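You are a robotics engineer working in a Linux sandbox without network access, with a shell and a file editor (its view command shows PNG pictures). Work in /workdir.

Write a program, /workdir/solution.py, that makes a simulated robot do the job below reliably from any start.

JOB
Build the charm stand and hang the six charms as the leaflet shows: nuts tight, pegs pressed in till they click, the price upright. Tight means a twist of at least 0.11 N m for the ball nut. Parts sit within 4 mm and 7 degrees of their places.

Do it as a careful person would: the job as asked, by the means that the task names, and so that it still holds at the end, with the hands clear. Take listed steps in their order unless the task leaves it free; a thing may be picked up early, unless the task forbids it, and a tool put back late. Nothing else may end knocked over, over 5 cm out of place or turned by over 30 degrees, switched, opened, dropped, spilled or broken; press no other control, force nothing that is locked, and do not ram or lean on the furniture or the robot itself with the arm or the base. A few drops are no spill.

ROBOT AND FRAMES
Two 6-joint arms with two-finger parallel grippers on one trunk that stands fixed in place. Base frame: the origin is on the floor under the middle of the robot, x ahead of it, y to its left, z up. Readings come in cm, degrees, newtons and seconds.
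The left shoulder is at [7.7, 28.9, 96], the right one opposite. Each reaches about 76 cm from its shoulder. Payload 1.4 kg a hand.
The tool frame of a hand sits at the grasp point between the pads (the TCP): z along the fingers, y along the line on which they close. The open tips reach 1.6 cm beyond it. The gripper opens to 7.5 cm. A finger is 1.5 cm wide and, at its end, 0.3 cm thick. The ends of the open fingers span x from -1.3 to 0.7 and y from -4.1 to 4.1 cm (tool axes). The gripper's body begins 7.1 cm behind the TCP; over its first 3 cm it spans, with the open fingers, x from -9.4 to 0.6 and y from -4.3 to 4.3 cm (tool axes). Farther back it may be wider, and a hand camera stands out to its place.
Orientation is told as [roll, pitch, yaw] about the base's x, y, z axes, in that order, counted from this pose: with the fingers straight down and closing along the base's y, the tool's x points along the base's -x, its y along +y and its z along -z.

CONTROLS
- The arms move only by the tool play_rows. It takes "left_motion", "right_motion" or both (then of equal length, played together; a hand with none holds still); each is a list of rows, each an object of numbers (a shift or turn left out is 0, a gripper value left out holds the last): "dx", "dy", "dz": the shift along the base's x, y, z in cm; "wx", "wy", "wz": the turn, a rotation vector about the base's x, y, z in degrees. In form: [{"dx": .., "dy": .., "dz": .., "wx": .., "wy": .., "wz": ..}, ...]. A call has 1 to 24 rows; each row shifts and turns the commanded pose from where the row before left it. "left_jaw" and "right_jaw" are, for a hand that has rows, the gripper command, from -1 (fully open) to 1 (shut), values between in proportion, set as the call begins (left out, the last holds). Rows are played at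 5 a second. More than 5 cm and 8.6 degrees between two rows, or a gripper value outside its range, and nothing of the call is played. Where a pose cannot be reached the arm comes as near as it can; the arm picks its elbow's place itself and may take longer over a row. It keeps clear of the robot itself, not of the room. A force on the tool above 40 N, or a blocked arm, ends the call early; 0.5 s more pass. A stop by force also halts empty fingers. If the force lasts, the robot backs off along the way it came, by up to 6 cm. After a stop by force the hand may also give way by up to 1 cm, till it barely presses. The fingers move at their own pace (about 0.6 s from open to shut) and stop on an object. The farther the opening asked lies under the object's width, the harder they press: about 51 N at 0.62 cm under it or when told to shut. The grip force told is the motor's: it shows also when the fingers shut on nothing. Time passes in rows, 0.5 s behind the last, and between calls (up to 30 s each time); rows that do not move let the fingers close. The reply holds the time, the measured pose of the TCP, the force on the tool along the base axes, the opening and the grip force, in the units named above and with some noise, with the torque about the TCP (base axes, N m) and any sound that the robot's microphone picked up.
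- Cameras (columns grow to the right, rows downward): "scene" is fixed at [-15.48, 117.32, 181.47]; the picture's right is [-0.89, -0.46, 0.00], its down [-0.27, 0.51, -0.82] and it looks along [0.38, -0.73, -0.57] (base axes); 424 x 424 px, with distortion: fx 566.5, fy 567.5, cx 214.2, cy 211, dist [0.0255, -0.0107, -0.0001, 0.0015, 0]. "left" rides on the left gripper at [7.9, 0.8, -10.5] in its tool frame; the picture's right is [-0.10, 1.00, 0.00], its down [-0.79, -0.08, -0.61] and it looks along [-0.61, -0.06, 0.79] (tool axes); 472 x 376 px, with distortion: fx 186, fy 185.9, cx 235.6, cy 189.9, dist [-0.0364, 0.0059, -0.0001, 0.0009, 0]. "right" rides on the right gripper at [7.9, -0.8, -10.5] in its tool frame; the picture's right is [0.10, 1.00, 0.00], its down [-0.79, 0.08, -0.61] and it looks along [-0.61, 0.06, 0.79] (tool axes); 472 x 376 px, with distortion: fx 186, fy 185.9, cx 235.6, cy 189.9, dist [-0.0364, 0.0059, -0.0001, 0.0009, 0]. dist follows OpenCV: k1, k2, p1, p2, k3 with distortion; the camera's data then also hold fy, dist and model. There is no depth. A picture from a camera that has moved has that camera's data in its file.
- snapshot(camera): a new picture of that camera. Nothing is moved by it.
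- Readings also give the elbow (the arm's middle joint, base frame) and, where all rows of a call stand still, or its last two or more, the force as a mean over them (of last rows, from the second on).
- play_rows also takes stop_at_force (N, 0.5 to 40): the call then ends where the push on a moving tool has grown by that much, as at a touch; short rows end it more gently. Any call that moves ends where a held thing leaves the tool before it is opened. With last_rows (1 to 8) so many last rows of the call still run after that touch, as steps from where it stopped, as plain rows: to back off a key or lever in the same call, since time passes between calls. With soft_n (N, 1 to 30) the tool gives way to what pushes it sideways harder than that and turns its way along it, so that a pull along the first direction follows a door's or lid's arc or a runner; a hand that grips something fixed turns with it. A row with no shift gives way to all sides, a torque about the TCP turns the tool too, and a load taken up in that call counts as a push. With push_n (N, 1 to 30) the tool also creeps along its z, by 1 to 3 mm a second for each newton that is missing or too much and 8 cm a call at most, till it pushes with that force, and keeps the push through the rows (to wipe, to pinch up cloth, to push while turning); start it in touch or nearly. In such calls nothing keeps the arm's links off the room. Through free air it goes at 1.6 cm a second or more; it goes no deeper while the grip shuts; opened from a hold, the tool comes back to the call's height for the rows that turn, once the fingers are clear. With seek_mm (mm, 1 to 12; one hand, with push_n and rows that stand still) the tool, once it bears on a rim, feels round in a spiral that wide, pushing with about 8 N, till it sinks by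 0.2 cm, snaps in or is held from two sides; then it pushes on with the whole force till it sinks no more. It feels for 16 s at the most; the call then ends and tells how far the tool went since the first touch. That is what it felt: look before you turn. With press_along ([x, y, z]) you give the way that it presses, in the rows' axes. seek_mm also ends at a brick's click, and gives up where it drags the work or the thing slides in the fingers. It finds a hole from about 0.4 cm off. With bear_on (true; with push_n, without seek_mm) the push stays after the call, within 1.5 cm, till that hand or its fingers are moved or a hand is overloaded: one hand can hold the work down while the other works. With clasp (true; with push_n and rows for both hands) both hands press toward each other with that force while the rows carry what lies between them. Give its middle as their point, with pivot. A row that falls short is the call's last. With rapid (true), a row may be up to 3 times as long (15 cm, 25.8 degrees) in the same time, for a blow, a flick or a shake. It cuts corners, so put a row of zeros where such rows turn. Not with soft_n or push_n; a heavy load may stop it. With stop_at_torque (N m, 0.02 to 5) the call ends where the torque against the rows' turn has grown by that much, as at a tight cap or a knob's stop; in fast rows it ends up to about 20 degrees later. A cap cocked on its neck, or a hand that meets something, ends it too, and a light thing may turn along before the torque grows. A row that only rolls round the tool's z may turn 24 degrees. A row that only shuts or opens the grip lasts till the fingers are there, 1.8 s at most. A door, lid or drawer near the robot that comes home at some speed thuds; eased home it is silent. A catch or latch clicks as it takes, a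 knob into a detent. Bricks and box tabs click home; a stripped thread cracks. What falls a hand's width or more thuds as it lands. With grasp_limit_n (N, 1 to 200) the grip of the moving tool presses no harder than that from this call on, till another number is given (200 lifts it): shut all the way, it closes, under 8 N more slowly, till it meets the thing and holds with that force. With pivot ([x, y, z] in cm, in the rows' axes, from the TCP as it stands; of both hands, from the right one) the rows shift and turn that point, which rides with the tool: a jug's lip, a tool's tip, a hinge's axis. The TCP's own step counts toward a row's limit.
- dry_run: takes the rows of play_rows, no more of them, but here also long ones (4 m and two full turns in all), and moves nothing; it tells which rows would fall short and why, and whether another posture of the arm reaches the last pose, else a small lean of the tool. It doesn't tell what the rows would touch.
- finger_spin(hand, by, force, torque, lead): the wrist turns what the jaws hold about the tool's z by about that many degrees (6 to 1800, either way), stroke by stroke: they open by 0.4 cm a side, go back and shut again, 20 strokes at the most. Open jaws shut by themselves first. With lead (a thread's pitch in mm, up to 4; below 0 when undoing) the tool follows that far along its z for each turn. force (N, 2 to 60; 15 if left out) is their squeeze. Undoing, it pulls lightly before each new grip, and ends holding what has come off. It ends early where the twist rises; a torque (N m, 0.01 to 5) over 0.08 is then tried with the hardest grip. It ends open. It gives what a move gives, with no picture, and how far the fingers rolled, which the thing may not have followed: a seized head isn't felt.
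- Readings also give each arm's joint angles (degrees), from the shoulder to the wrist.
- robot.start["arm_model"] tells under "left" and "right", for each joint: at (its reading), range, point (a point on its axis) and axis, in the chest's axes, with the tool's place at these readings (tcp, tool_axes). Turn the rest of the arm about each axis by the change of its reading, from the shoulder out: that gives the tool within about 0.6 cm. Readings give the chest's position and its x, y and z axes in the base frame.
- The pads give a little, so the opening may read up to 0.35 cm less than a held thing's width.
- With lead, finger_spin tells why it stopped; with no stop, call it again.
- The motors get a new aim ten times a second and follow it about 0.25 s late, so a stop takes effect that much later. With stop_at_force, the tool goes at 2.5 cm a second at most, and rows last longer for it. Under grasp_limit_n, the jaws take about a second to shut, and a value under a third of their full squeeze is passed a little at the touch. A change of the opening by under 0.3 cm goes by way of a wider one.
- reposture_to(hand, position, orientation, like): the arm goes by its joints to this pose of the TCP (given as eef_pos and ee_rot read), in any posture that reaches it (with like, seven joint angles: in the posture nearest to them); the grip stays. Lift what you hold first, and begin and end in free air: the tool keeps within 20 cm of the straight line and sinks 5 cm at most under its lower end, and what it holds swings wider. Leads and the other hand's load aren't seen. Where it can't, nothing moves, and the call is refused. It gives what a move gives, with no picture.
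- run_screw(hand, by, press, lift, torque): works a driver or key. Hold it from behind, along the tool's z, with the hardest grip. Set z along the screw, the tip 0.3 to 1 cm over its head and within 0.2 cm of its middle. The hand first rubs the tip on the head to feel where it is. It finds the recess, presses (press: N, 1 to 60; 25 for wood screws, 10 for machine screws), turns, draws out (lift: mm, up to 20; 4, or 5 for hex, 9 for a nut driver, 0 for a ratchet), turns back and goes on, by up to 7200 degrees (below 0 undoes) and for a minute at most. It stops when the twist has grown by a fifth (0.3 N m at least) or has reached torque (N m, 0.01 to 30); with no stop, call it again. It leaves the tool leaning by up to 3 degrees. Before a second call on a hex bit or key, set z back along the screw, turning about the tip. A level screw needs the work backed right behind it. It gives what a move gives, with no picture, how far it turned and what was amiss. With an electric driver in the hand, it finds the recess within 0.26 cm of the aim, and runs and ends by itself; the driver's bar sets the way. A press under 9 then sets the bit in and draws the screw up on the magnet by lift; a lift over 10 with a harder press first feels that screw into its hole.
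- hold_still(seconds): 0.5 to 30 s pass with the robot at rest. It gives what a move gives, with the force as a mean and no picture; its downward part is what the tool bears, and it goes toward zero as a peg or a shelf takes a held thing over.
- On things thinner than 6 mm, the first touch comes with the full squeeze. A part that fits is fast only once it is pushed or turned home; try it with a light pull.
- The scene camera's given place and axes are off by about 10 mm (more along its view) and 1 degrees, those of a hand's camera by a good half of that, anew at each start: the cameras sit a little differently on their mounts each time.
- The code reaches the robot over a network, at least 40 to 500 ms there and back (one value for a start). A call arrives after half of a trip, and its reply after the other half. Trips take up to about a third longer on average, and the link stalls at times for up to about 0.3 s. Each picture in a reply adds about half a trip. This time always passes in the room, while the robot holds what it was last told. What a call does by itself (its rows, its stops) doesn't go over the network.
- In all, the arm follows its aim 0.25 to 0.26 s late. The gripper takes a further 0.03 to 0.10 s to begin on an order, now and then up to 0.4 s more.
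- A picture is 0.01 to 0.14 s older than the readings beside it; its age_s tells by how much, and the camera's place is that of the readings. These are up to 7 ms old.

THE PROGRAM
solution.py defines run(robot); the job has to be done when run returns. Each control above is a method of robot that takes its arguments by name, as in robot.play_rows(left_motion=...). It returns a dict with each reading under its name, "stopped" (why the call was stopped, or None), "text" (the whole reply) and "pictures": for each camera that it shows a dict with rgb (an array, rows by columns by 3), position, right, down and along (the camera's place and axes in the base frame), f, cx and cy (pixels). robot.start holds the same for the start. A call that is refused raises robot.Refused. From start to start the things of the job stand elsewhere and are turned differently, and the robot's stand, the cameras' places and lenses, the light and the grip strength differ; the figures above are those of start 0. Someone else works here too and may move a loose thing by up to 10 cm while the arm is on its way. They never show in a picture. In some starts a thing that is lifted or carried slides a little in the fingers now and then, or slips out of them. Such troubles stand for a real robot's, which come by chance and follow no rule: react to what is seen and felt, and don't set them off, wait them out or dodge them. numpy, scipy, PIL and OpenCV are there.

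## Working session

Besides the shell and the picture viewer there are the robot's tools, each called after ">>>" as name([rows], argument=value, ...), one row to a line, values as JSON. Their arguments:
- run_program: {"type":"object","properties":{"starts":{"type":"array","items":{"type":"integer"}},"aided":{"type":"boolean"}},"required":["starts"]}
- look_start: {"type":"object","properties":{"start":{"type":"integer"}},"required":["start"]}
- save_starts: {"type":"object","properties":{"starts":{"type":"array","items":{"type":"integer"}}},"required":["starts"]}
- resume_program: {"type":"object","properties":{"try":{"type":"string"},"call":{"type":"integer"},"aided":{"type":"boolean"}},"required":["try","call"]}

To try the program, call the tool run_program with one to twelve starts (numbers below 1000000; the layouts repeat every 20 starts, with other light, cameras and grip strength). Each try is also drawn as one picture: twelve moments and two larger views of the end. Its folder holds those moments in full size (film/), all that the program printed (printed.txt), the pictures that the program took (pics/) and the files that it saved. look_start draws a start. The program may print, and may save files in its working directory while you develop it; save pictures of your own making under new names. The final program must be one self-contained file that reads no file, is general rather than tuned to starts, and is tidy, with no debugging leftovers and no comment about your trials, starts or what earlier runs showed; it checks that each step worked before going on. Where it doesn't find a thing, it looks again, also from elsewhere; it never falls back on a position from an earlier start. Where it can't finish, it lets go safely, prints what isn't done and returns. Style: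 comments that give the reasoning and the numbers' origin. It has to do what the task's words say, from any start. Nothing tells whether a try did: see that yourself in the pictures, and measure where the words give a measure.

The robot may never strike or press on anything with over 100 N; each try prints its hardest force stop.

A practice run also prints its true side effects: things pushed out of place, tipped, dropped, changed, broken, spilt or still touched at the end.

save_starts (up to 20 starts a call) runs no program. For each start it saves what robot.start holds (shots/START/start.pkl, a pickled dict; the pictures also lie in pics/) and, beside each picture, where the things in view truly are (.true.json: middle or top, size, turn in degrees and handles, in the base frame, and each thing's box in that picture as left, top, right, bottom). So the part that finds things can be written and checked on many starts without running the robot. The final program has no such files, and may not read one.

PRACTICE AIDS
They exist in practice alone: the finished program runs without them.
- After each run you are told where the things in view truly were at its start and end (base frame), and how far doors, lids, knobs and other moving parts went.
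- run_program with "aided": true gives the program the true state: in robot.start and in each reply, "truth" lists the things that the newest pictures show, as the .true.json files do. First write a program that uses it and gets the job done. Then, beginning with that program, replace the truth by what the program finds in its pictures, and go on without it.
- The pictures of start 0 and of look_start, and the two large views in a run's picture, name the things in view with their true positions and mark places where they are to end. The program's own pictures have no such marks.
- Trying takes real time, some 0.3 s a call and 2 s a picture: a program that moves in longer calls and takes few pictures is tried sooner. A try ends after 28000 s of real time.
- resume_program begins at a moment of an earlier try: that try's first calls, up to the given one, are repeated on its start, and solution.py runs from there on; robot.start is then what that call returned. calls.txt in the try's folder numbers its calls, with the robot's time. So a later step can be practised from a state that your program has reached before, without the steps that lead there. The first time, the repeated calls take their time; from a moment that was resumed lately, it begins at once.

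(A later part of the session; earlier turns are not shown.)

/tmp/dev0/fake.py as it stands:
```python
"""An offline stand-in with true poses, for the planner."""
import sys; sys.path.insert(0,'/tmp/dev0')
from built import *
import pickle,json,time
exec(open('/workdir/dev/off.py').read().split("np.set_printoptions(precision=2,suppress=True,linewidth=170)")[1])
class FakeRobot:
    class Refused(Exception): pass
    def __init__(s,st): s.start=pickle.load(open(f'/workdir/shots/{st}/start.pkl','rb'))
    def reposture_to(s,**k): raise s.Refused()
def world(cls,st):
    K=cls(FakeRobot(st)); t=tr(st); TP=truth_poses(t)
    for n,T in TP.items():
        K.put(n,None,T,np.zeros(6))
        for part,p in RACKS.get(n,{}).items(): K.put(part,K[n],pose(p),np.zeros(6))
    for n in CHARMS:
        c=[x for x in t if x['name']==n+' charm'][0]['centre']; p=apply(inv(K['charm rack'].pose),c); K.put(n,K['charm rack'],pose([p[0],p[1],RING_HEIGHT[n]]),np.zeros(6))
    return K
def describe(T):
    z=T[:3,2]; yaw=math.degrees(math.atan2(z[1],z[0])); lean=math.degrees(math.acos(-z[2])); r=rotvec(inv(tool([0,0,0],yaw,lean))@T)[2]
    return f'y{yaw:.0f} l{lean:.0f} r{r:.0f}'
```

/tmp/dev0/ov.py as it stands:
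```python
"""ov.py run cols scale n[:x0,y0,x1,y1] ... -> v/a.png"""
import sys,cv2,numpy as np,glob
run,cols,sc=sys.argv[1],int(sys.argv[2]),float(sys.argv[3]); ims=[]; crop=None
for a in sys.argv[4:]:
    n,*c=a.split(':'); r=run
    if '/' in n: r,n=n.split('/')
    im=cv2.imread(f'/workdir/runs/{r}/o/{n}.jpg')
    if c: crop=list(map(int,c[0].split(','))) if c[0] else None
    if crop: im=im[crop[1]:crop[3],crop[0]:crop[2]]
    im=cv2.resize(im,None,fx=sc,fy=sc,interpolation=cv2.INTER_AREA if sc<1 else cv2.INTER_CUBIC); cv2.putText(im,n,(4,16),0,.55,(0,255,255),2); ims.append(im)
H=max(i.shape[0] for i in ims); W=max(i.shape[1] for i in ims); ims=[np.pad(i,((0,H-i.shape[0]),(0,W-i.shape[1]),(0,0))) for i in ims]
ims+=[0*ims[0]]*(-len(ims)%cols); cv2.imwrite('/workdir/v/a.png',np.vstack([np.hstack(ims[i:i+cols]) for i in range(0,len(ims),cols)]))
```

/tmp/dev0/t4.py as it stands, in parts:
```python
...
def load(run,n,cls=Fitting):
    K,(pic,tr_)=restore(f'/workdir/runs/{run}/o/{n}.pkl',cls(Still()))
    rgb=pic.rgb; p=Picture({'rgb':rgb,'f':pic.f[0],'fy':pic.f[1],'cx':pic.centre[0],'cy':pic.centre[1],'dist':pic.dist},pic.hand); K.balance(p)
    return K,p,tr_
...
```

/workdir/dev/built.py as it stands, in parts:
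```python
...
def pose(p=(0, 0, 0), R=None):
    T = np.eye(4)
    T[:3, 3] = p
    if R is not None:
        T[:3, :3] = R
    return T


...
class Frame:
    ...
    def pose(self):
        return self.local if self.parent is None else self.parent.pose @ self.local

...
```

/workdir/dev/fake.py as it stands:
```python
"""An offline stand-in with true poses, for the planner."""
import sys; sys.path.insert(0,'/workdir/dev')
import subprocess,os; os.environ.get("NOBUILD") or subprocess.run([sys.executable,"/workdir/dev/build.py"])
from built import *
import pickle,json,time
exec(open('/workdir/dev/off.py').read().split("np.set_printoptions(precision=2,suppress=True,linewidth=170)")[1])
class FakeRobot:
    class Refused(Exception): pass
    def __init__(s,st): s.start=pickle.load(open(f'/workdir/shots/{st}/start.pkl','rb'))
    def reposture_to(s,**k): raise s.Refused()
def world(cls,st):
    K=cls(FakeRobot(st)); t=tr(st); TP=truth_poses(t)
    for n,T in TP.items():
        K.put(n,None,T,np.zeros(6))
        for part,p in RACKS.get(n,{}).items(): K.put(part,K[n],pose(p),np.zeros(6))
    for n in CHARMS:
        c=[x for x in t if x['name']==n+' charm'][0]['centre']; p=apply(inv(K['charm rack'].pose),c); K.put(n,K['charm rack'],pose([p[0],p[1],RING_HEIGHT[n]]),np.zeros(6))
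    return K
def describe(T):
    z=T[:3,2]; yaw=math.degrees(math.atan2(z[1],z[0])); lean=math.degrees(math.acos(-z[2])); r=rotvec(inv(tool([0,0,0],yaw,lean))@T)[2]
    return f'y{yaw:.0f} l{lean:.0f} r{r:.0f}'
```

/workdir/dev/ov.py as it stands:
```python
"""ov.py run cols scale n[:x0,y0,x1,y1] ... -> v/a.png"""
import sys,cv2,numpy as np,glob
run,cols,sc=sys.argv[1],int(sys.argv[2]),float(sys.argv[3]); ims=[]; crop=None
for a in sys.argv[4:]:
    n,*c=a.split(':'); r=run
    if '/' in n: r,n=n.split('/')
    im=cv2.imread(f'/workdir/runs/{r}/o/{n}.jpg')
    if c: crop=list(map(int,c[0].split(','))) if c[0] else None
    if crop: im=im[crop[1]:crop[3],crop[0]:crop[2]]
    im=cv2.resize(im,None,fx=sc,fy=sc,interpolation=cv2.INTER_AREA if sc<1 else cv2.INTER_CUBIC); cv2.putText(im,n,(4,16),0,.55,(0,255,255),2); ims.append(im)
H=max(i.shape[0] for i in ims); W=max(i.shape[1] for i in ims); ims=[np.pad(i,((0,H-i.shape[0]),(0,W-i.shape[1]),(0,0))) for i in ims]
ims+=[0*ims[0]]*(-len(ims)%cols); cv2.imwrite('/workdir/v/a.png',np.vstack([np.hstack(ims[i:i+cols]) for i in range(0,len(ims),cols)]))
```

View /workdir/v/a.png

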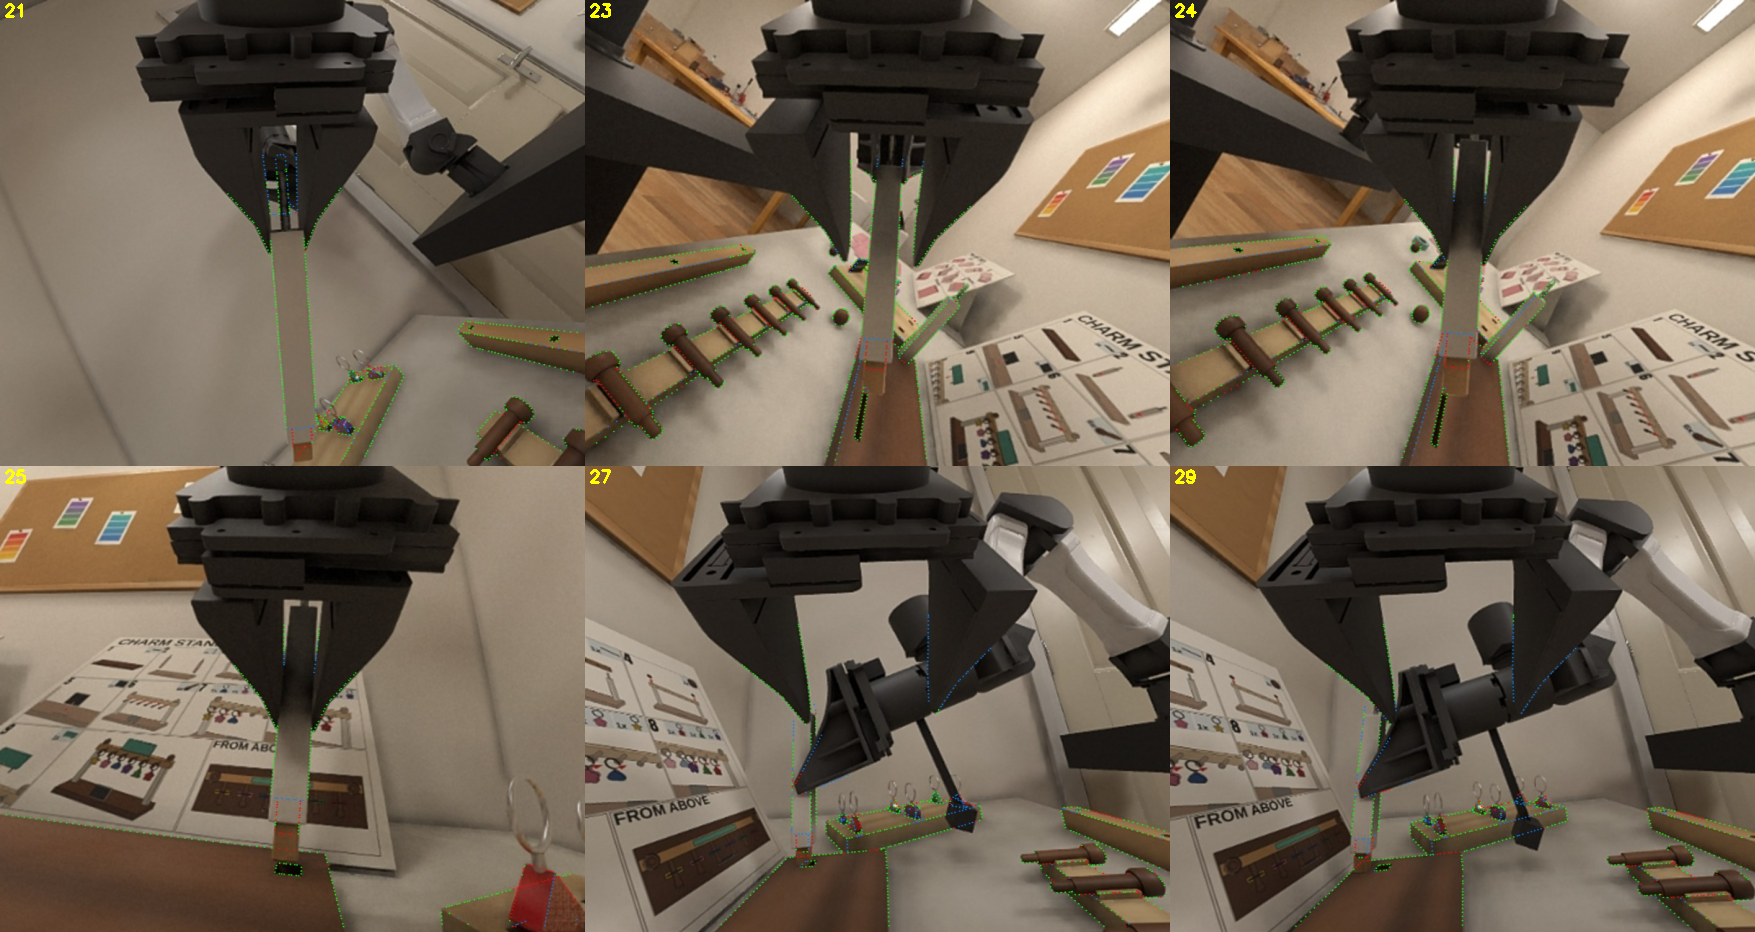

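```bash
cd /workdir; cat src/40_vision.py | sed -n 1,420p
```

```text
# ---------------------------------------------------------------- pictures


def sample(image, uv):
    count = uv.size // 2
    grid = np.zeros((count // 512 + 1, 512, 2), np.float32)  # remap takes no long rows
    grid.reshape(-1, 2)[:count] = uv.reshape(-1, 2)
    values = cv2.remap(image, grid, None, cv2.INTER_LINEAR, borderMode=cv2.BORDER_REPLICATE)
    return values.reshape(-1, *image.shape[2:])[:count].reshape(uv.shape[:-1] + image.shape[2:])


def likeness(tint, colour):
    """From 0 to 1: how well tints (two log ratios and lightness) fit rows of the palette."""
    u, v, along, across, darkest, lightest = np.moveaxis(colour, -1, 0)
    size = np.hypot(u, v)
    a = ((tint[..., 0] * u + tint[..., 1] * v) / size - size) / along
    b = (tint[..., 0] * v - tint[..., 1] * u) / (size * across)
    c = np.maximum(np.maximum(darkest - tint[..., 2], tint[..., 2] - lightest), 0) / 0.12
    a *= a
    return np.exp(-0.5 * (a * a + b * b + c * c))


class Picture:
    """A hand camera's picture with its lens."""

    def __init__(self, data, hand):
        self.hand = hand
        self.rgb = np.asarray(data["rgb"], np.float32) / 255
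        self.size = np.array(self.rgb.shape[1::-1])
        self.f = np.array([data["f"], data.get("fy", data["f"])])
        self.centre = np.array([data["cx"], data["cy"]])
        self.dist = np.array(data.get("dist", np.zeros(5)), float)
        log = np.log(cv2.GaussianBlur(self.rgb, (0, 0), 0.8) + 0.02)
        self.tint = np.dstack([log[..., 0] - log[..., 1], log[..., 1] - log[..., 2], log[..., 1]])
        self.maps = {}

    def project(self, Q):
        depth = np.maximum(Q[..., 2], 0.1)
        x, y = Q[..., 0] / depth, Q[..., 1] / depth
        r = np.minimum(x * x + y * y, 4)
        k1, k2, p1, p2 = self.dist[:4]
        k = 1 + r * (k1 + k2 * r)
        uv = np.stack([x * k + 2 * p1 * x * y + p2 * (r + 2 * x * x), y * k + p1 * (r + 2 * y * y) + 2 * p2 * x * y], -1)
        return uv * self.f + self.centre

    def within(self, Q, uv, margin=4):
        return (Q[..., 2] > 2) & (uv > margin).all(-1) & (uv < self.size - 1 - margin).all(-1)

    def map(self, material):
        if material not in self.maps:
            self.maps[material] = likeness(self.tint, PALETTE[material]).astype(np.float32)
        return self.maps[material]

    def lookup(self, Q, material):
        """The likeness to a material at points in the camera's frame; 0 outside the picture."""
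        uv = self.project(Q)
        return sample(self.map(material), uv) * self.within(Q, uv, 0)

    def rate(self, probes, poses):
        """For each pose in the camera's frame: the material inside an outline, less that outside it."""
        points = np.einsum("kij,nj->kni", poses[:, :3, :3], probes[:, :6].reshape(-1, 3)) + poses[:, None, :3, 3]
        points = points.reshape(len(poses), -1, 2, 3).astype(np.float32)
        total = np.zeros(len(poses))
        for material in np.unique(probes[:, 6]).astype(int):
            found = self.lookup(points[:, probes[:, 6] == material], material)
            total += (found[..., 0] * (1 - found[..., 1])).sum(1)
        return total / len(probes)

    def steps(self, marks, uv, normal, reach):
        """Looks across each edge, reach pixels either way, for the step of colour that it should make.

        Returns each pixel's exact offset and score, and whether the edge can be seen where it should be."""
        t = np.arange(-reach - 2, reach + 3.0)
        path = uv[:, None] + t[:, None] * normal[:, None]
        side = 0.8 * normal[:, None, ::-1] * [1, -1]
        rgb = (sample(self.rgb, path) + sample(self.rgb, path + side) + sample(self.rgb, path - side)) / 3
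        tint = sample(self.tint, path)
        material, kind = marks[:, 10].astype(int), marks[:, 11, None]
        like = likeness(tint, PALETTE[material][:, None])
        inside, outside = like[:, :-4], like[:, 4:]
        step = rgb[:, 2:] - rgb[:, :-2]
        size = np.linalg.norm(step, axis=2)
        before, at, after = size[:, :-2], size[:, 1:-1], size[:, 2:]
        peak = (at > before) & (at >= after)
        offset = t[2:-2] + np.where(peak, (before - after) / np.minimum(2 * (before - 2 * at + after), -1e-6), 0)
        pale = (material >= M["white"])[:, None]  # as pale as the room, so anything may lie beyond
        fitting = np.select([kind == HOLE, kind == CREASE, pale],
                            [(0.2 + 0.8 * outside) * (step[:, 1:-1].sum(2) > 0), 0.5 * inside * outside, 0.1 + 0.9 * inside],
                            (0.05 + 0.95 * inside) * (1 - 0.9 * outside))
        middle = [reach, reach + 4]
        dark = likeness(tint[:, middle], PALETTE[M["black"]]).min(1) > 0.5
        blends = pale[:, 0] & (like[:, middle].min(1) > 0.4) & (at[:, reach] < 0.03)
        return offset, peak * fitting * at ** 2 / (at ** 2 + 0.05 ** 2), ~dark & ~blends

    def match(self, marks, uv, normal, spread):
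        """Each edge's likeliest offset within about spread pixels, its weight, and whether it can be seen."""
        offset, score, visible = self.steps(marks, uv, normal, int(2.5 * spread.max()) + 1)
        score = score * np.exp(-0.5 * (offset / spread[:, None]) ** 2)
        best = np.arange(len(score)), score.argmax(1)
        return offset[best], score[best] ** 2 / (score.sum(1) + 0.05), visible


# ---------------------------------------------------------------- the estimate
# The readings are off by degrees, but mostly through a constant offset in each joint and in
# each arm's foot. One Kalman filter holds those, the cameras' seats and the pose of each thing, and is
# corrected by the things' edges in every picture. So a held part and its hole are always
# placed by the same measure.

SLACK = np.array([0.08, 0.08, 0.08, 0.16, 0.16, 0.16])  # what constant offsets leave unexplained at the tool
ON_TABLE = np.array([1.0, 1.0, 0, 0, 0, 2.5])            # the ways in which a thing slides, per cm
IN_FINGERS = np.array([0.15, 0.02, 0.15, 0.4, 2.0, 0.4])  # and how a part settles in a grip, in the tool's axes
# Pegs slide in the grooves of their rack, and the rail sways on the loose posts.
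SHIFTY = {("peg", "peg rack"): [0.6, 0, 0, 0, 0, 0], ("rail", "plinth"): [0.4, 0.25, 0.1, 0.1, 1.5, 0.8]}
# The spreads and the foot's mean pose come from a calibration of the arms by their cameras.
JOINT_OFFSETS = np.array([0.5, 0.6, 0.7, 3.0, 1.4, 3.0])
FOOT, FOOT_SPREAD = np.array([-0.35, 0, -0.05, 0, -0.85, 0]), np.array([0.3, 0.3, 0.3, 0.2, 0.5, 0])


def twist(d):
    return pose(d[:3], rot(d[3:]))


def twists(d):
    poses = np.tile(np.eye(4), (len(d), 1, 1))
    poses[:, :3, :3] = Rotation.from_rotvec(d[:, 3:], degrees=True).as_matrix()
    poses[:, :3, 3] = d[:, :3]
    return poses


def carry(T):
    """Turns a small shift and turn of a frame into those of the frame in which T is its pose."""
    R, (x, y, z) = T[:3, :3], np.radians(T[:3, 3])
    A = np.zeros((6, 6))
    A[:3, :3] = A[3:, 3:] = R
    A[:3, 3:] = np.array([[0, -z, y], [z, 0, -x], [-y, x, 0]]) @ R
    return A


class Frame:
    """A thing, hand or camera, with its pose in its parent's frame."""

    def __init__(self, name, shape=None, parent=None, local=None):
        self.name, self.shape, self.parent = name, shape, parent
        self.local = np.eye(4) if local is None else local
        self.rows = None       # its six places in the filter
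        # For edges across x and across y: how many of their points the last picture could show,
        # and how many of those were where they should be.
        self.tally = np.zeros((2, 2), int)

    @property
    def seen(self):
        return self.tally[0].sum()

    @property
    def agreement(self):
        return self.tally[1].sum() / max(self.seen, 1)

    @property
    def pose(self):
        return self.local if self.parent is None else self.parent.pose @ self.local

    def under(self, other):
        return self is other or (self.parent is not None and self.parent.under(other))

    def response(self, n):
        """How it moves, in its own axes, with each of the filter's n numbers."""
        J = np.zeros((6, n)) if self.parent is None else carry(inv(self.local)) @ self.parent.response(n)
        if self.rows is not None:
            J[:, self.rows] += np.eye(6)
        return J

    def nudge(self, d):
        self.local = self.local @ twist(d)


def sag(q):
    """How far the arm's weight bends each joint beyond its reading, by the same calibration."""
    _, shoulder, elbow, wrist, side, _ = np.radians(q).T
    fore, lean = np.sin(shoulder + elbow - math.radians(BEND)), math.pi - shoulder - elbow - wrist
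    return np.stack([0 * fore, 0.26 * np.sin(shoulder) + 0.68 * fore, -0.46 * fore, 0.59 * np.sin(lean),
                     0.47 * np.cos(lean) * np.cos(side), 0 * fore]).T


class Joints(Frame):
    """The end of an arm on its foot: its joint readings plus their offsets."""

    def __init__(self, hand, foot):
        super().__init__(hand + " joints", None, foot)
        self.hand, self.q, self.offset = hand, np.zeros(6), np.zeros(6)

    def angles(self, q):
        return q + self.offset + sag(q + self.offset)

    def links(self, q):
        """Like chain, but where the arm truly is at the readings q."""
        T, points, axes = chain(self.hand, self.angles(q))
        F = self.parent.local @ pose(-arm_base(self.hand))
        return F @ T, apply(F, points), axes @ F[:3, :3].T

    def readings(self, T):
        q = posture(self.hand, pose(arm_base(self.hand)) @ inv(self.parent.local) @ T)
        return q - sag(q) - self.offset

    def read(self, q):
        self.q = q
        self.local = shifted(chain(self.hand, self.angles(q))[0], -arm_base(self.hand))

    def response(self, n):
        J = carry(inv(self.local)) @ self.parent.response(n)
        J[:, self.rows] = np.kron(np.eye(2), self.local[:3, :3].T) @ jacobian(self.hand, self.angles(self.q))
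        return J

    def nudge(self, d):
        self.offset = self.offset + d
        self.read(self.q)


class Scene:
    """All that is known about where things are."""

    def __init__(self, mounts):
        self.shapes = kit_shapes()
        self.frames, self.things, self.lost = [], {}, {}
        self.cov = np.zeros((0, 0))
        self.white = {}
        self.random = np.random.default_rng(0)
        self.joints, self.tools, self.eyes, self.fingers = {}, {}, {}, {}
        palm = palm_shape()
        for hand in HANDS:
            foot = self.track(Frame(hand + " foot", None, None, pose(arm_base(hand)) @ twist(FOOT)), FOOT_SPREAD)
            self.joints[hand] = self.track(Joints(hand, foot), JOINT_OFFSETS)
            # The foot's x makes up for the offsets in a middle pose, so that only the tool's direction is far off there.
            A = np.eye(len(self.cov))
            A[foot.rows.start, self.joints[hand].rows] = -jacobian(hand, posture(hand, tool((30, 20 * SIDE[hand], 95))))[0]
            self.cov = A @ self.cov @ A.T
            self.tools[hand] = self.track(Frame(hand, palm, self.joints[hand]), SLACK)
            self.eyes[hand] = self.track(Frame(hand + " camera", None, self.tools[hand], mounts[hand]),
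                                         [0.5, 0.5, 0.8, 0.6, 0.6, 0.6])
            self.fingers[hand] = [Frame(hand + " finger", finger_shape(s), self.tools[hand]) for s in (1, -1)]

    def __getitem__(self, name):
        return self.things[name]

    def track(self, frame, spread):
        frame.rows = slice(len(self.cov), len(self.cov) + 6)
        self.cov = np.pad(self.cov, (0, 6))
        self.frames.append(frame)
        self.doubt(frame, spread)
        return frame

    def doubt(self, frame, spread):
        self.cov[frame.rows, frame.rows] += np.diag(np.square(spread))

    def put(self, name, parent, local, spread):
        """Enters a thing, or gives it a new parent and pose."""
        if name not in self.things:
            shape = self.shapes.get(name) or self.shapes[kind_of(name)]
            self.things[name] = self.lost.pop(name, None) or self.track(Frame(name, shape), np.zeros(6))
        thing = self.things[name]
        thing.parent, thing.local = parent, local.copy()
        self.cov[thing.rows] = self.cov[:, thing.rows] = 0
        self.doubt(thing, spread)
        return thing

    def forget(self, name):
        for thing in self.family(self[name]):
            self.lost[thing.name] = self.things.pop(thing.name)

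    def state(self):
        return self.cov.copy(), [dict(vars(frame)) for frame in self.frames]

    def restore(self, state):
        self.cov = state[0].copy()
        for frame, fields in zip(self.frames, state[1]):
            vars(frame).update(fields)

    def fade(self, frame, home, keep):
        """Keeps only that share of how a frame differs from its home pose."""
        frame.local = between(home, frame.local, keep)
        self.cov[frame.rows] *= keep
        self.cov[:, frame.rows] *= keep

    def read(self, hand, q, width):
        """Takes new readings. The unexplained part of the error fades as the arm moves on."""
        joints, tool_frame = self.joints[hand], self.tools[hand]
        moved = norm(q - joints.q)
        keep = math.exp(-moved / 60 - 0.05 * min(moved, 1))
        joints.read(q)
        self.fade(tool_frame, np.eye(4), keep)
        self.doubt(tool_frame, SLACK * math.sqrt(1 - keep ** 2))
        self.doubt(joints, np.full(6, 0.002 * math.sqrt(moved)))
        for s, finger in zip((1, -1), self.fingers[hand]):
            finger.local = pose(s * width / 2 * Y)

    def relative(self, frame, other):
        """How frame moves against other, in other's axes, with each of the filter's numbers."""
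        n = len(self.cov)
        return carry(inv(other.pose) @ frame.pose) @ frame.response(n) - other.response(n)

    def uncertainty(self, frame, other, point=(0, 0, 0)):
        """Standard deviations, along frame's axes, of its point against other."""
        J = carry(pose(-np.asarray(point, float))) @ self.relative(other, frame)
        return np.sqrt(np.diag(J @ self.cov @ J.T))

    def bodies(self):
        return [*self.things.values(), *self.tools.values(), *self.fingers["left"], *self.fingers["right"]]

    def balance(self, pic):
        """Takes out the camera's colour cast, which the table in its first picture gives."""
        if pic.hand not in self.white:
            grid = np.stack(np.meshgrid(np.arange(30.0, 70), np.arange(-35.0, 35), [TABLE]), -1).reshape(-1, 3)
            Q = apply(inv(self.eyes[pic.hand].pose), grid)
            uv = pic.project(Q)
            tints = sample(pic.tint, uv[pic.within(Q, uv)][None])[0]
            self.white[pic.hand] = np.median(tints[tints[:, 2] > np.percentile(tints[:, 2], 55)], axis=0)
        pic.tint -= self.white[pic.hand]

    def marks(self, pic, things):
        """Points about 3 pixels apart on the visible edges: rows as from Shape.edges, and whose they are."""
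        camera = self.eyes[pic.hand].pose
        to_camera = inv(camera)
        rows, points = [np.zeros((0, 13))], [np.zeros((0, 3))]
        for i, thing in enumerate(things):
            T = to_camera @ thing.pose
            E = thing.shape.edges(inv(T)[:3, 3])
            Q = apply(T, E[:, :3])
            uv = pic.project(Q)
            length = np.linalg.norm(pic.project(Q + 0.01 * E[:, 3:6] @ T[:3, :3].T) - uv, axis=1) * 100 * E[:, 9]
            keep = pic.within(Q, uv) & (np.diff(np.floor(np.cumsum(np.minimum(length, 3)) / 3), prepend=0) > 0)
            keep &= Q[:, 2] > 6  # nearer than that, a millimetre is more than the search reaches
            if kind_of(thing.name) == "peg":
                # The sheen along its top would be taken for the room behind it.
                keep &= (E[:, 6:9] @ thing.pose[2, :3] < 0.6) | (np.abs(E[:, 6]) > 0.3)
            rows.append(np.column_stack([E[keep], np.full(keep.sum(), i)]))
            points.append(Q[keep])
        rows, points = np.vstack(rows), np.vstack(points)
        rays, free = unit(points), np.ones(len(rows), bool)
        for body in self.bodies():
            T = to_camera @ body.pose
            back = inv(T)
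            own = np.array([thing is body for thing in things])[rows[:, 12].astype(int)]
            gripper = body.name not in self.things
            for planes, middle, radius, opaque in body.shape.solids:
                middle = apply(T, middle)
                near = free & (np.linalg.norm(np.cross(rays, middle), axis=1) < radius + 0.3) & ~(own & gripper)
                if opaque and near.any():
                    # The gripper is taken a little larger, so that its edges aren't mistaken for a part's.
                    free[near] = ~blocked(back[:3, 3], apply(back, points[near]), planes, 0.15 if gripper else -0.02)
        return rows[free]

    def linearise(self, pic, things, marks):
        """Where the marks fall in the picture, their normals, their depth and their response.

        That is given both to a move in the camera's axes and to each of the filter's numbers."""
        eye = self.eyes[pic.hand]
        to_camera = inv(eye.pose)
        owner = marks[:, 12].astype(int)
        T = np.array([to_camera @ thing.pose for thing in things])[owner]
        Q, tangent, out = np.einsum("nij,nkj->kni", T[:, :3, :3], marks[:, :9].reshape(-1, 3, 3))
        Q = Q + T[:, :3, 3]
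        uv = pic.project(Q)
        lens = np.stack([(pic.project(Q + 0.01 * axis) - uv) * 100 for axis in np.eye(3)], -1)
        normal = unit(np.einsum("nij,nj->ni", lens, tangent)[:, ::-1] * [1, -1])
        G = np.einsum("ni,nij->nj", normal, lens)
        sign = np.where((G * out).sum(1) < 0, -1, 1)[:, None]
        G = sign * np.hstack([G, np.radians(np.cross(Q, G))])
        J = np.zeros((len(marks), len(self.cov)))
        for i in np.unique(owner):
            J[owner == i] = G[owner == i] @ self.relative(things[i], eye)
        return uv, normal * sign, Q[:, 2], G, J

    def correct(self, J, offset, weight, moved):
        """One step of the iterated filter; moved is how far the earlier steps went."""
        used = np.nonzero(J.any(0))[0]
        J, cov = J[:, used], self.cov[:, used]
        information = J.T @ (J * weight[:, None])
        gain = np.linalg.solve(np.eye(len(used)) + cov[used] @ information, cov.T).T
        total = gain @ (J.T @ (weight * offset) + information @ moved[used])
        for frame in self.frames:
            frame.nudge((total - moved)[frame.rows])
        gained = gain @ information @ cov.T
        return total, (gained + gained.T) / 2

    def anneal(self, score, G, cov):
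        """The offsets, by a move with that covariance, which put most marks on steps; and their log odds."""
        count, reach = len(G), score.shape[1] // 2
        A = G @ np.linalg.cholesky(cov + 1e-9 * np.eye(6))
        moves = self.random.normal(size=(700, 6)) * np.linspace(0, 1.6, 700)[:, None]
        for blur in (4.0, 2.6, 1.7, 1.1, 1.0):
            table = np.minimum(cv2.filter2D(score, -1, np.exp(-0.5 * (np.arange(-9.0, 10) / blur) ** 2)[None]), 1)
            columns = np.clip(np.rint(moves @ A.T).astype(int) + reach, 0, 2 * reach)
            odds = table[np.arange(count), columns].sum(1) * 0.6 / (1 + count / 120) - 0.5 * (moves ** 2).sum(1)
            best = moves[np.argsort(-odds)[:15]]
            # Steps that move the marks by about the blur, and so go far along what few marks fix.
            stride = np.linalg.cholesky(np.linalg.inv(np.eye(6) + A.T @ A * 6 / (count * blur ** 2)))
            moves = np.vstack([best, np.repeat(best, 20, 0) + self.random.normal(size=(300, 6)) @ stride.T])
        return A @ best[0], odds.max()

    def surprise(self, thing):
        """The covariance of what may happen to a thing unannounced: a push, or a slide in the fingers."""
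        if thing.parent in self.tools.values():
            A = carry(inv(thing.local)) * IN_FINGERS * 5
        elif thing.parent is None:
            A = np.diag(ON_TABLE * 0.7)
        else:
            A = np.diag(SHIFTY.get((kind_of(thing.name), thing.parent.name), np.zeros(6)))
        return A @ A.T

    def catch(self, pic, things, marks):
        """Brings the estimate near enough for a narrow search, the best seen things first.

        Each move is tried on a whole thing's edges, so that no edge is taken for its neighbour."""
        eye, owner = self.eyes[pic.hand], marks[:, 12].astype(int)
        families = [np.array([other.under(thing) for other in things])[owner] for thing in things]
        moved, told = np.zeros(len(self.cov)), np.zeros_like(self.cov)
        for thing, family in sorted(zip(things, families), key=lambda pair: -pair[1].sum()):
            own = marks[family][::max(1, math.ceil(family.sum() / 160))]
            if len(own) < 8 or thing.rows is None:
                continue
            uv, normal, _, G, J = self.linearise(pic, things, own)
```

```bash
cd /workdir; cat src/40_vision.py | sed -n 420,540p; cat dev/t4.py | head -30
```

```text
            uv, normal, _, G, J = self.linearise(pic, things, own)
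            R, extra = self.relative(thing, eye), self.surprise(thing)
            covs = [R @ self.cov @ R.T, R @ self.cov @ R.T + R[:, thing.rows] @ extra @ R[:, thing.rows].T]
            reach = 2.2 * math.sqrt(((G @ covs[1]) * G).sum(1).max())
            if reach < 3:
                continue
            score = pic.steps(own, uv, normal, int(min(reach + 4, 45)))[1]
            offset, odds = self.anneal(score, G, covs[0])
            if extra.any():
                other, other_odds = self.anneal(score, G, covs[1])
                if other_odds > odds + 4:
                    log("   surprise", thing.name, odds, other_odds, np.abs(other).max())  #D
                    self.cov[thing.rows, thing.rows] += extra
                    offset = other
            hits = pic.match(own, uv + offset[:, None] * normal, normal, np.full(len(own), 1.5))[1]
            step, gained = self.correct(J, offset, hits * (hits.mean() > 0.15) * 8 / (8 + len(own)), 0 * moved)
            moved, told = moved + step, told + gained
            self.cov -= gained
        self.cov += told
        return moved

    def fit(self, pic, things):
        """Draws the estimate onto the picture, first by a wide search and then by a narrow one."""
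        for thing in things:
            thing.tally = np.zeros((2, 2), int)
        moved = self.catch(pic, things, self.marks(pic, things)) if things else None
        marks = self.marks(pic, things) if things else []
        if len(marks) < 8:
            return
        owner = marks[:, 12].astype(int)
        # The errors along one thing's edges go together, so many points count for less each.
        crowd = 1 + np.bincount(owner)[owner] / 30
        for spread in (2.2, 1.6, 1.2, 1.0):
            uv, normal, depth, G, J = self.linearise(pic, things, marks)
            offset, weight, visible = pic.match(marks, uv, normal, np.hypot(spread, 0.04 * pic.f[0] / depth))
            variance = (0.3 ** 2 + (0.02 * pic.f[0] / depth) ** 2 + 0.1 * (spread - 1) ** 2) * crowd
            moved, gained = self.correct(J, offset, weight / variance, moved)
        self.cov -= gained
        telling = visible & (marks[:, 11] == OUTLINE)
        for i, thing in enumerate(things):
            own = telling & (owner == i)
            axes = (inv(self.eyes[pic.hand].pose) @ self.root(thing).pose)[:3, :2]
            across = np.abs(G[own, :3] @ axes).argmax(1)
            thing.tally = np.array([np.bincount(k, minlength=2) for k in (across, across[weight[own] > 0.2])])

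    def probes(self, pic, things, frame, margin, most=70, eye=None):
        """Pairs of points just inside and outside the coloured outlines, in frame's axes.

        With eye, a point in those axes, they are all taken, not only those that pic should show."""
        if eye is None:
            marks = self.marks(pic, things)
        rows = []
        for i, thing in enumerate(things):
            T = inv(frame.pose) @ thing.pose
            E = marks[marks[:, 12] == i] if eye is None else thing.shape.edges(apply(inv(T), eye))
            E = E[(E[:, 11] == OUTLINE) & (E[:, 10] < M["white"])]
            P, out = apply(T, E[:, :3]), E[:, 6:9] @ T[:3, :3].T
            rows.append(np.column_stack([P - min(margin, 0.45) * out, P + margin * out, E[:, 10], E[:, 9]]))
        rows = np.vstack(rows)
        if len(rows) > most:
            share = np.cumsum(np.ones(len(rows)) if eye is None else rows[:, 7])
            rows = rows[np.searchsorted(share, (np.arange(most) + 0.5) * share[-1] / most)]
        return rows

    def climb(self, pic, probes, start, spread, rounds=4, tries=200):
        """A random search for the best pose near start, in ever smaller steps."""
        for i in range(rounds):
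            steps = self.random.normal(size=(tries, 6)) * spread * 0.55 ** i
            steps[0] = 0
            poses = start @ twists(steps)
            rating = pic.rate(probes, poses)
            start = poses[rating.argmax()]
        return start, rating.max()

    def aim(self, pic, things):
        """Turns a camera whose direction is still vague until the known things fall into place."""
        eye = self.eyes[pic.hand]
        probes = self.probes(pic, things, eye, 0.8, 120)
        if len(probes) > 20:
            turn = self.climb(pic, probes, np.eye(4), [0, 0, 0, 4, 4, 3], 4, 700)[0]
            marks = self.marks(pic, things)
            uv, normal, _, _, J = self.linearise(pic, things, marks)
            points = np.array([apply(turn @ inv(eye.pose) @ things[int(m[12])].pose, m[:3]) for m in marks])
            offset = ((pic.project(points) - uv) * normal).sum(1)
            self.cov -= self.correct(J, offset, np.full(len(marks), 0.3 / len(marks)), np.zeros(len(self.cov)))[1]

    def seat(self, pic):
        """Finds how the camera sits on its hand from where the open fingers show."""
        eye, fingers = self.eyes[pic.hand], self.fingers[pic.hand]
        probes = self.probes(pic, fingers, eye, 0.25, 80)
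        eye.local = eye.local @ inv(self.climb(pic, probes, np.eye(4), [0.6, 0.6, 0.9, 0, 0, 0], 5, 400)[0])
        self.fit(pic, fingers)
        return min(finger.agreement for finger in fingers) > 0.6

    def root(self, thing):
        return thing if thing.parent is None else self.root(thing.parent)

    def family(self, thing):
        return [other for other in self.things.values() if other.under(thing)]

    def search(self, pic, things, places, headings):
        """The best pose on the table for things[0] and what it carries, and its rating."""
        camera = self.eyes[pic.hand].pose
        to_camera = inv(camera)
        found = []
        for angle in headings:
            eye = rot([0, 0, -angle]) @ (camera[:3, 3] - places.mean(0))
            probes = self.probes(pic, things, things[0], 1.0, 40, eye)
            poses = np.tile(flat(0, 0, angle), (len(places), 1, 1))
            poses[:, :3, 3] = places
            rating = pic.rate(probes, to_camera @ poses)
            found += [(rating[i], poses[i]) for i in np.argsort(-rating)[:2]]
        best = None, 0.0
        for _, T in sorted(found, key=lambda f: -f[0])[:6]:
            probes = self.probes(pic, things, things[0], 0.5, 90, apply(inv(T), camera[:3, 3]))
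            T, rating = self.climb(pic, probes, to_camera @ T, [0.7, 0.7, 0, 0, 0, 3 * (len(headings) > 1)], 3, 80)
            best = max(best, (camera @ T, rating), key=lambda f: f[1])
        return best


from fake import *
L.quiet=True
def load(run,n,cls=Fitting):
    K,(pic,tr_)=restore(f'/workdir/runs/{run}/o/{n}.pkl',cls(Still()))
    rgb=pic.rgb; p=Picture({'rgb':rgb,'f':pic.f[0],'fy':pic.f[1],'cx':pic.centre[0],'cy':pic.centre[1],'dist':pic.dist},pic.hand); K.balance(p)
    return K,p,tr_
if __name__=='__main__':
    run=sys.argv[1]; ns=list(map(int,sys.argv[2:]))
    K0,p0,_=load(run,ns[0]); h=p0.hand
    for n in ns:
        K,p,t=load(run,n)
        A=copy.deepcopy(K0); A.read(h,K.q[h],K.width[h]); A.cov*=0.0; A.cov+=1e-8*np.eye(len(A.cov))
        A.surprise=lambda th:np.zeros((6,6))
        A.doubt(A.joints[h],[.5,.5,.5,2,2,2])
        for th in A.things.values():
            if th.under(A.tools[h]): A.doubt(th,[.2,.2,.2,2,2,2])
        o=A.joints[h].offset.copy(); A.fit(p,list(A.things.values())); A.fit(p,list(A.things.values()))
        print(n,'doff',A.joints[h].offset-o,'cmd-read',K.command[h]-K.q[h],'q',K.q[h].round(),'agree',round(A['plinth'].agreement,2),[x['centre'] for x in t if 'plinth' in x['name']])
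```

```bash
cd /workdir; cat src/10_geometry.py | sed -n 1,60p | head -5; sed -n 1,75p src/30_parts.py; python3 dev/lg.py 039_start87 10 45 'strayed' 170; python3 dev/lg.py 039_start86 44 52 'strayed' 170
```

```text
import contextlib
import itertools
import math
import re
from collections import namedtuple
# ---------------------------------------------------------------- the kit
# The sizes come from fitting these shapes to close pictures of the parts. A part's x
# points to the back of the stand, its y to the left as seen from the front, its z up.

# A material's colour is (log R/G, log G/B) relative to the table's, how far that may stray
# along and across its hue, and the range of its lightness (log G) relative to the table's.
COLOURS = {
    "walnut": (0.26, 0.20, 0.13, 0.055, -1.9, -0.40),
    "oak": (0.18, 0.27, 0.11, 0.040, -1.6, 0.25),
    "birch": (0.125, 0.225, 0.10, 0.040, -1.3, 0.25),
    "teal": (-0.52, 0.07, 0.25, 0.090, -1.2, 0.30),
    "star": (0.21, 0.95, 0.48, 0.110, -1.3, 0.30),
    "flower": (0.44, -0.08, 0.20, 0.085, -1.5, 0.10),
    "cloud": (-0.28, -0.35, 0.27, 0.110, -1.7, 0.10),
    "butterfly": (0.31, -0.36, 0.24, 0.110, -2.0, -0.20),
    "tree": (-0.28, 0.56, 0.30, 0.120, -1.5, 0.10),
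    "house": (0.78, 0.21, 0.32, 0.090, -2.0, -0.30),
    "black": (0.03, 0.04, 0.20, 0.130, -4.0, -0.90),
    "white": (0.03, 0.05, 0.14, 0.070, -3.0, 0.60),
    "steel": (0.01, 0.01, 0.16, 0.090, -3.0, 0.60),
}
M = {name: i for i, name in enumerate(COLOURS)}
PALETTE = np.array(list(COLOURS.values()), np.float32)
CHARMS = ("star", "flower", "cloud", "butterfly", "tree", "house")  # the leaflet's order, from the left

POSTS = ("post 0", "post 1")
PLINTH_TOP, POST_X, POST_Y, SLOT_X, SLOT_DEPTH = 1.8, 2.2, 14.2, -3.43, 1.1
TENON, POST, STUD = 1.6, 12.5, 3.3            # lengths of a post's three pieces
RAIL_HEIGHT, PEG_PITCH, PEG_Z, DOWEL_Y = 2.4, 4.6, 1.3, 4.6
PIN, PEG_END = 1.2, -4.8                      # a peg's ends, from its shoulder
DOWEL, HEADER_HEIGHT, RING = 1.5, 4.5, 1.4    # RING is the outer radius of a charm's ring
RING_HEIGHT = {"star": 5.6, "flower": 5.6, "cloud": 4.8, "butterfly": 5.5, "tree": 5.5, "house": 5.5}
CHARM_SLOTS = [(x, y) for x in (-9.0, 0.0, 9.0) for y in (2.8, -2.8)]
WEIGHT = {"post": 0.45, "rail": 0.9, "header": 0.35, "price": 0.1}  # newtons, from the arm's sag


def kind_of(name):
    return "charm" if name in CHARMS else name.rstrip(" 0123456789")


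def peg_y(i):
    return (2.5 - i) * PEG_PITCH


def lobes(circles, middle):
    """The outline of overlapping (y, z, radius) circles, all round a point within them."""
    t = np.radians(np.arange(0, 360, 10))
    rays = np.column_stack([np.cos(t), np.sin(t)])
    c = np.array(circles)
    along = rays @ (c[:, :2] - middle).T
    square = along ** 2 - ((c[:, :2] - middle) ** 2).sum(1) + c[:, 2] ** 2
    return middle + rays * np.where(square > 0, along + np.sqrt(np.abs(square)), 0).max(1)[:, None]


def mirrored(half):
    """A whole outline from its side with y > 0, given from the bottom to the apex."""
    return half + [(-y, z) for y, z in half[-2::-1]]


def charm_outlines():
    fifths = np.radians(np.arange(90, 450, 36))
    star = [(r * math.cos(t), -3.48 + r * math.sin(t)) for t, r in zip(fifths, itertools.cycle((1.68, 0.75)))]
    petals = [(1.05 * math.cos(t), -3.45 + 1.05 * math.sin(t), 0.6) for t in fifths[::2]]
    wings = [(s * y, z, r) for s in (1, -1) for y, z, r in ((0.78, -2.7, 0.82), (0.65, -4.15, 0.65))]
    puffs = [(0.9, -3.4, 0.7), (-0.9, -3.4, 0.7), (0, -2.7, 0.9), (0, -3.4, 0.7)]
    return {"star": star,
            "flower": lobes(petals + [(0, -3.45, 0.9)], np.array([0, -3.45])),
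            "cloud": lobes(puffs, np.array([0, -3.2])),
            "butterfly": lobes(wings + [(0, -3.3, 0.8)], np.array([0, -3.3])),
            "tree": mirrored([(1.6, -4.8), (0.75, -3.6), (1.2, -3.6), (0, -1.8)]),
            "house": mirrored([(1.25, -4.8), (1.25, -3.4), (1.6, -3.4), (0, -1.8)])}


def kit_shapes():
    walnut, oak, birch = M["walnut"], M["oak"], M["birch"]
11 LOOK 4 left peg4:0.57/14
11 survey 3 {'plinth': 4, 'kit rack': 2, 'peg rack': 4, 'rail': 4, 'charm rack': 2, 'nut 0': 2, 'nut 1': 3}
11 CHECKPOINT survey call 11
11 STEP left post
11 PLAN post 0 left 0.2 [-0.17 0. 7.2 ] [ 0.87 0. -0.5 ] NoneType []
13 LOOK 5 left 
13 CHECK post 0 100 1.0
15 LOOK 6 left 
15 CHECK post 0 103 0.99
16 at grip [ 0.1 0.03 -0.02] [ 0.2 0. -0.06]
17 clasp post 0 left 1.73 of 1.8
19 surprise post 0 14.26 19.08 12.2
19 LOOK 7 left post0:0.88/98
19 PICKED post 0 98 0.88 1.68
21 FAILED install ('post 0',) it has slid in the fingers install>fetch>pick
27 LOOK 8 left kitrack:0.51/39
28 LOOK 9 right 
28 lenient route 0.15 4
31 LOOK 10 left peg4:0.50/10 flower:0.50/8
32 LOOK 11 right peg3:0.58/12 house:0.57/7
32 PLAN post 0 left 0.56 [-0.12 0. 7.17] [ 0.94 0. -0.34] NoneType []
32 lenient route 0.1 4
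35 LOOK 12 left 
35 CHECK post 0 28 0.96
37 LOOK 13 left post1:0.46/28
37 CHECK post 0 3 0.67
39 at grip [-0.01 -0.02 0.01] [0.05 0.07 0.12]
40 clasp post 0 left 0.0 of 1.8
40 FAILED install ('post 0',) the fingers missed it install>fetch>pick>clasp
45 LOOK 14 left kitrack:0.29/41
46 LOOK 18 left house:0.30/10
46 CHECK post 1 131 0.99
48 LOOK 19 left house:0.36/11
48 CHECK post 1 145 0.99
49 at grip [0.12 0.04 0.08] [-0.04 0.15 -0.11]
50 clasp post 1 left 1.7 of 1.8
52 LOOK 20 left post1:0.87/150
52 PICKED post 1 150 0.87 3.14
52 PLAN post 1 left 0 [-0.16 0. 11.59] [ 0.75 -0. -0.66] Grip []
```

```bash
cd /workdir; python3 dev/ov.py 039_start87 3 0.62 6 7 8; cp v/a.png v/b.png; python3 dev/ov.py 039_start86 3 0.62 19 20 21; python3 -c "
import cv2,numpy as np
a=cv2.imread('v/b.png');b=cv2.imread('v/a.png');cv2.imwrite('v/a.png',np.vstack([a,b]))"
cat > dev/t20.py <<'E'
from t4 import *
run=sys.argv[1]; name=sys.argv[2]
for n in map(int,sys.argv[3:]):
    K,p,t=load(run,n,Job)
    th=K[name] if name in K.things else None
    print(n,p.hand,th and th.pose[:3,3],th and th.parent and th.parent.name,[(x['centre'],x['yaw'],x['tilt']) for x in t if name.split()[0] in x['name']], K.width)
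E
cd dev; python3 t20.py 039_start87 'post 0' 6 7 8 9; python3 t20.py 039_start86 'post 1' 19 20 21 22 23 24 25
```

```text
6 left [62.   27.61 76.4 ] kit rack [([61.7, 28.0, 83.5], -82.0, 0), ([62.7, 21.1, 83.5], -82.0, 0)] {'left': 3.8, 'right': 7.5}
7 left [62.14 27.62 79.58] left [([61.4, 28.0, 84.9], -83.0, 15), ([62.7, 21.1, 83.5], -82.0, 0)] {'left': 1.67, 'right': 7.5}
8 left [61.96 27.56 76.4 ] kit rack [([57.4, 26.3, 80.2], -74.0, 66), ([62.7, 21.1, 83.5], -82.0, 0)] {'left': 3.78, 'right': 7.5}
9 right [61.97 27.54 76.4 ] kit rack [([57.4, 26.3, 80.2], -74.0, 66), ([62.7, 21.1, 83.5], -82.0, 0)] {'left': 3.78, 'right': 7.5}
19 left [57.01 15.97 76.42] kit rack [([57.9, 8.9, 82.9], -88.0, 0), ([57.0, 16.1, 83.5], -111.0, 0)] {'left': 3.8, 'right': 7.5}
20 left [57.04 16.06 79.61] left [([57.9, 8.9, 82.9], -88.0, 0), ([57.1, 16.1, 85.6], -111.0, 2)] {'left': 1.7, 'right': 7.5}
21 left [ 47.04 -13.95  86.83] left [([57.9, 8.9, 82.9], -88.0, 0), ([43.8, -11.3, 91.4], -177.0, 42)] {'left': 1.7, 'right': 7.5}
22 right [ 47.   -14.19  87.1 ] left [([57.9, 8.9, 82.9], -88.0, 0), ([43.8, -11.4, 91.5], -177.0, 42)] {'left': 1.7, 'right': 3.8}
23 right [ 46.99 -14.14  87.12] left [([57.9, 8.9, 82.9], -88.0, 0), ([43.8, -11.4, 91.5], -177.0, 42)] {'left': 1.7, 'right': 3.8}
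24 right [ 47.19 -14.06  87.24] right [([57.9, 8.9, 82.9], -88.0, 0), ([44.0, -11.4, 91.6], -177.0, 43)] {'left': 3.7, 'right': 1.7}
25 right [ 58.87 -19.73  79.05] right [([57.9, 8.9, 82.9], -88.0, 0), ([59.0, -19.3, 85.0], 93.0, 2)] {'left': 3.7, 'right': 1.7}
```

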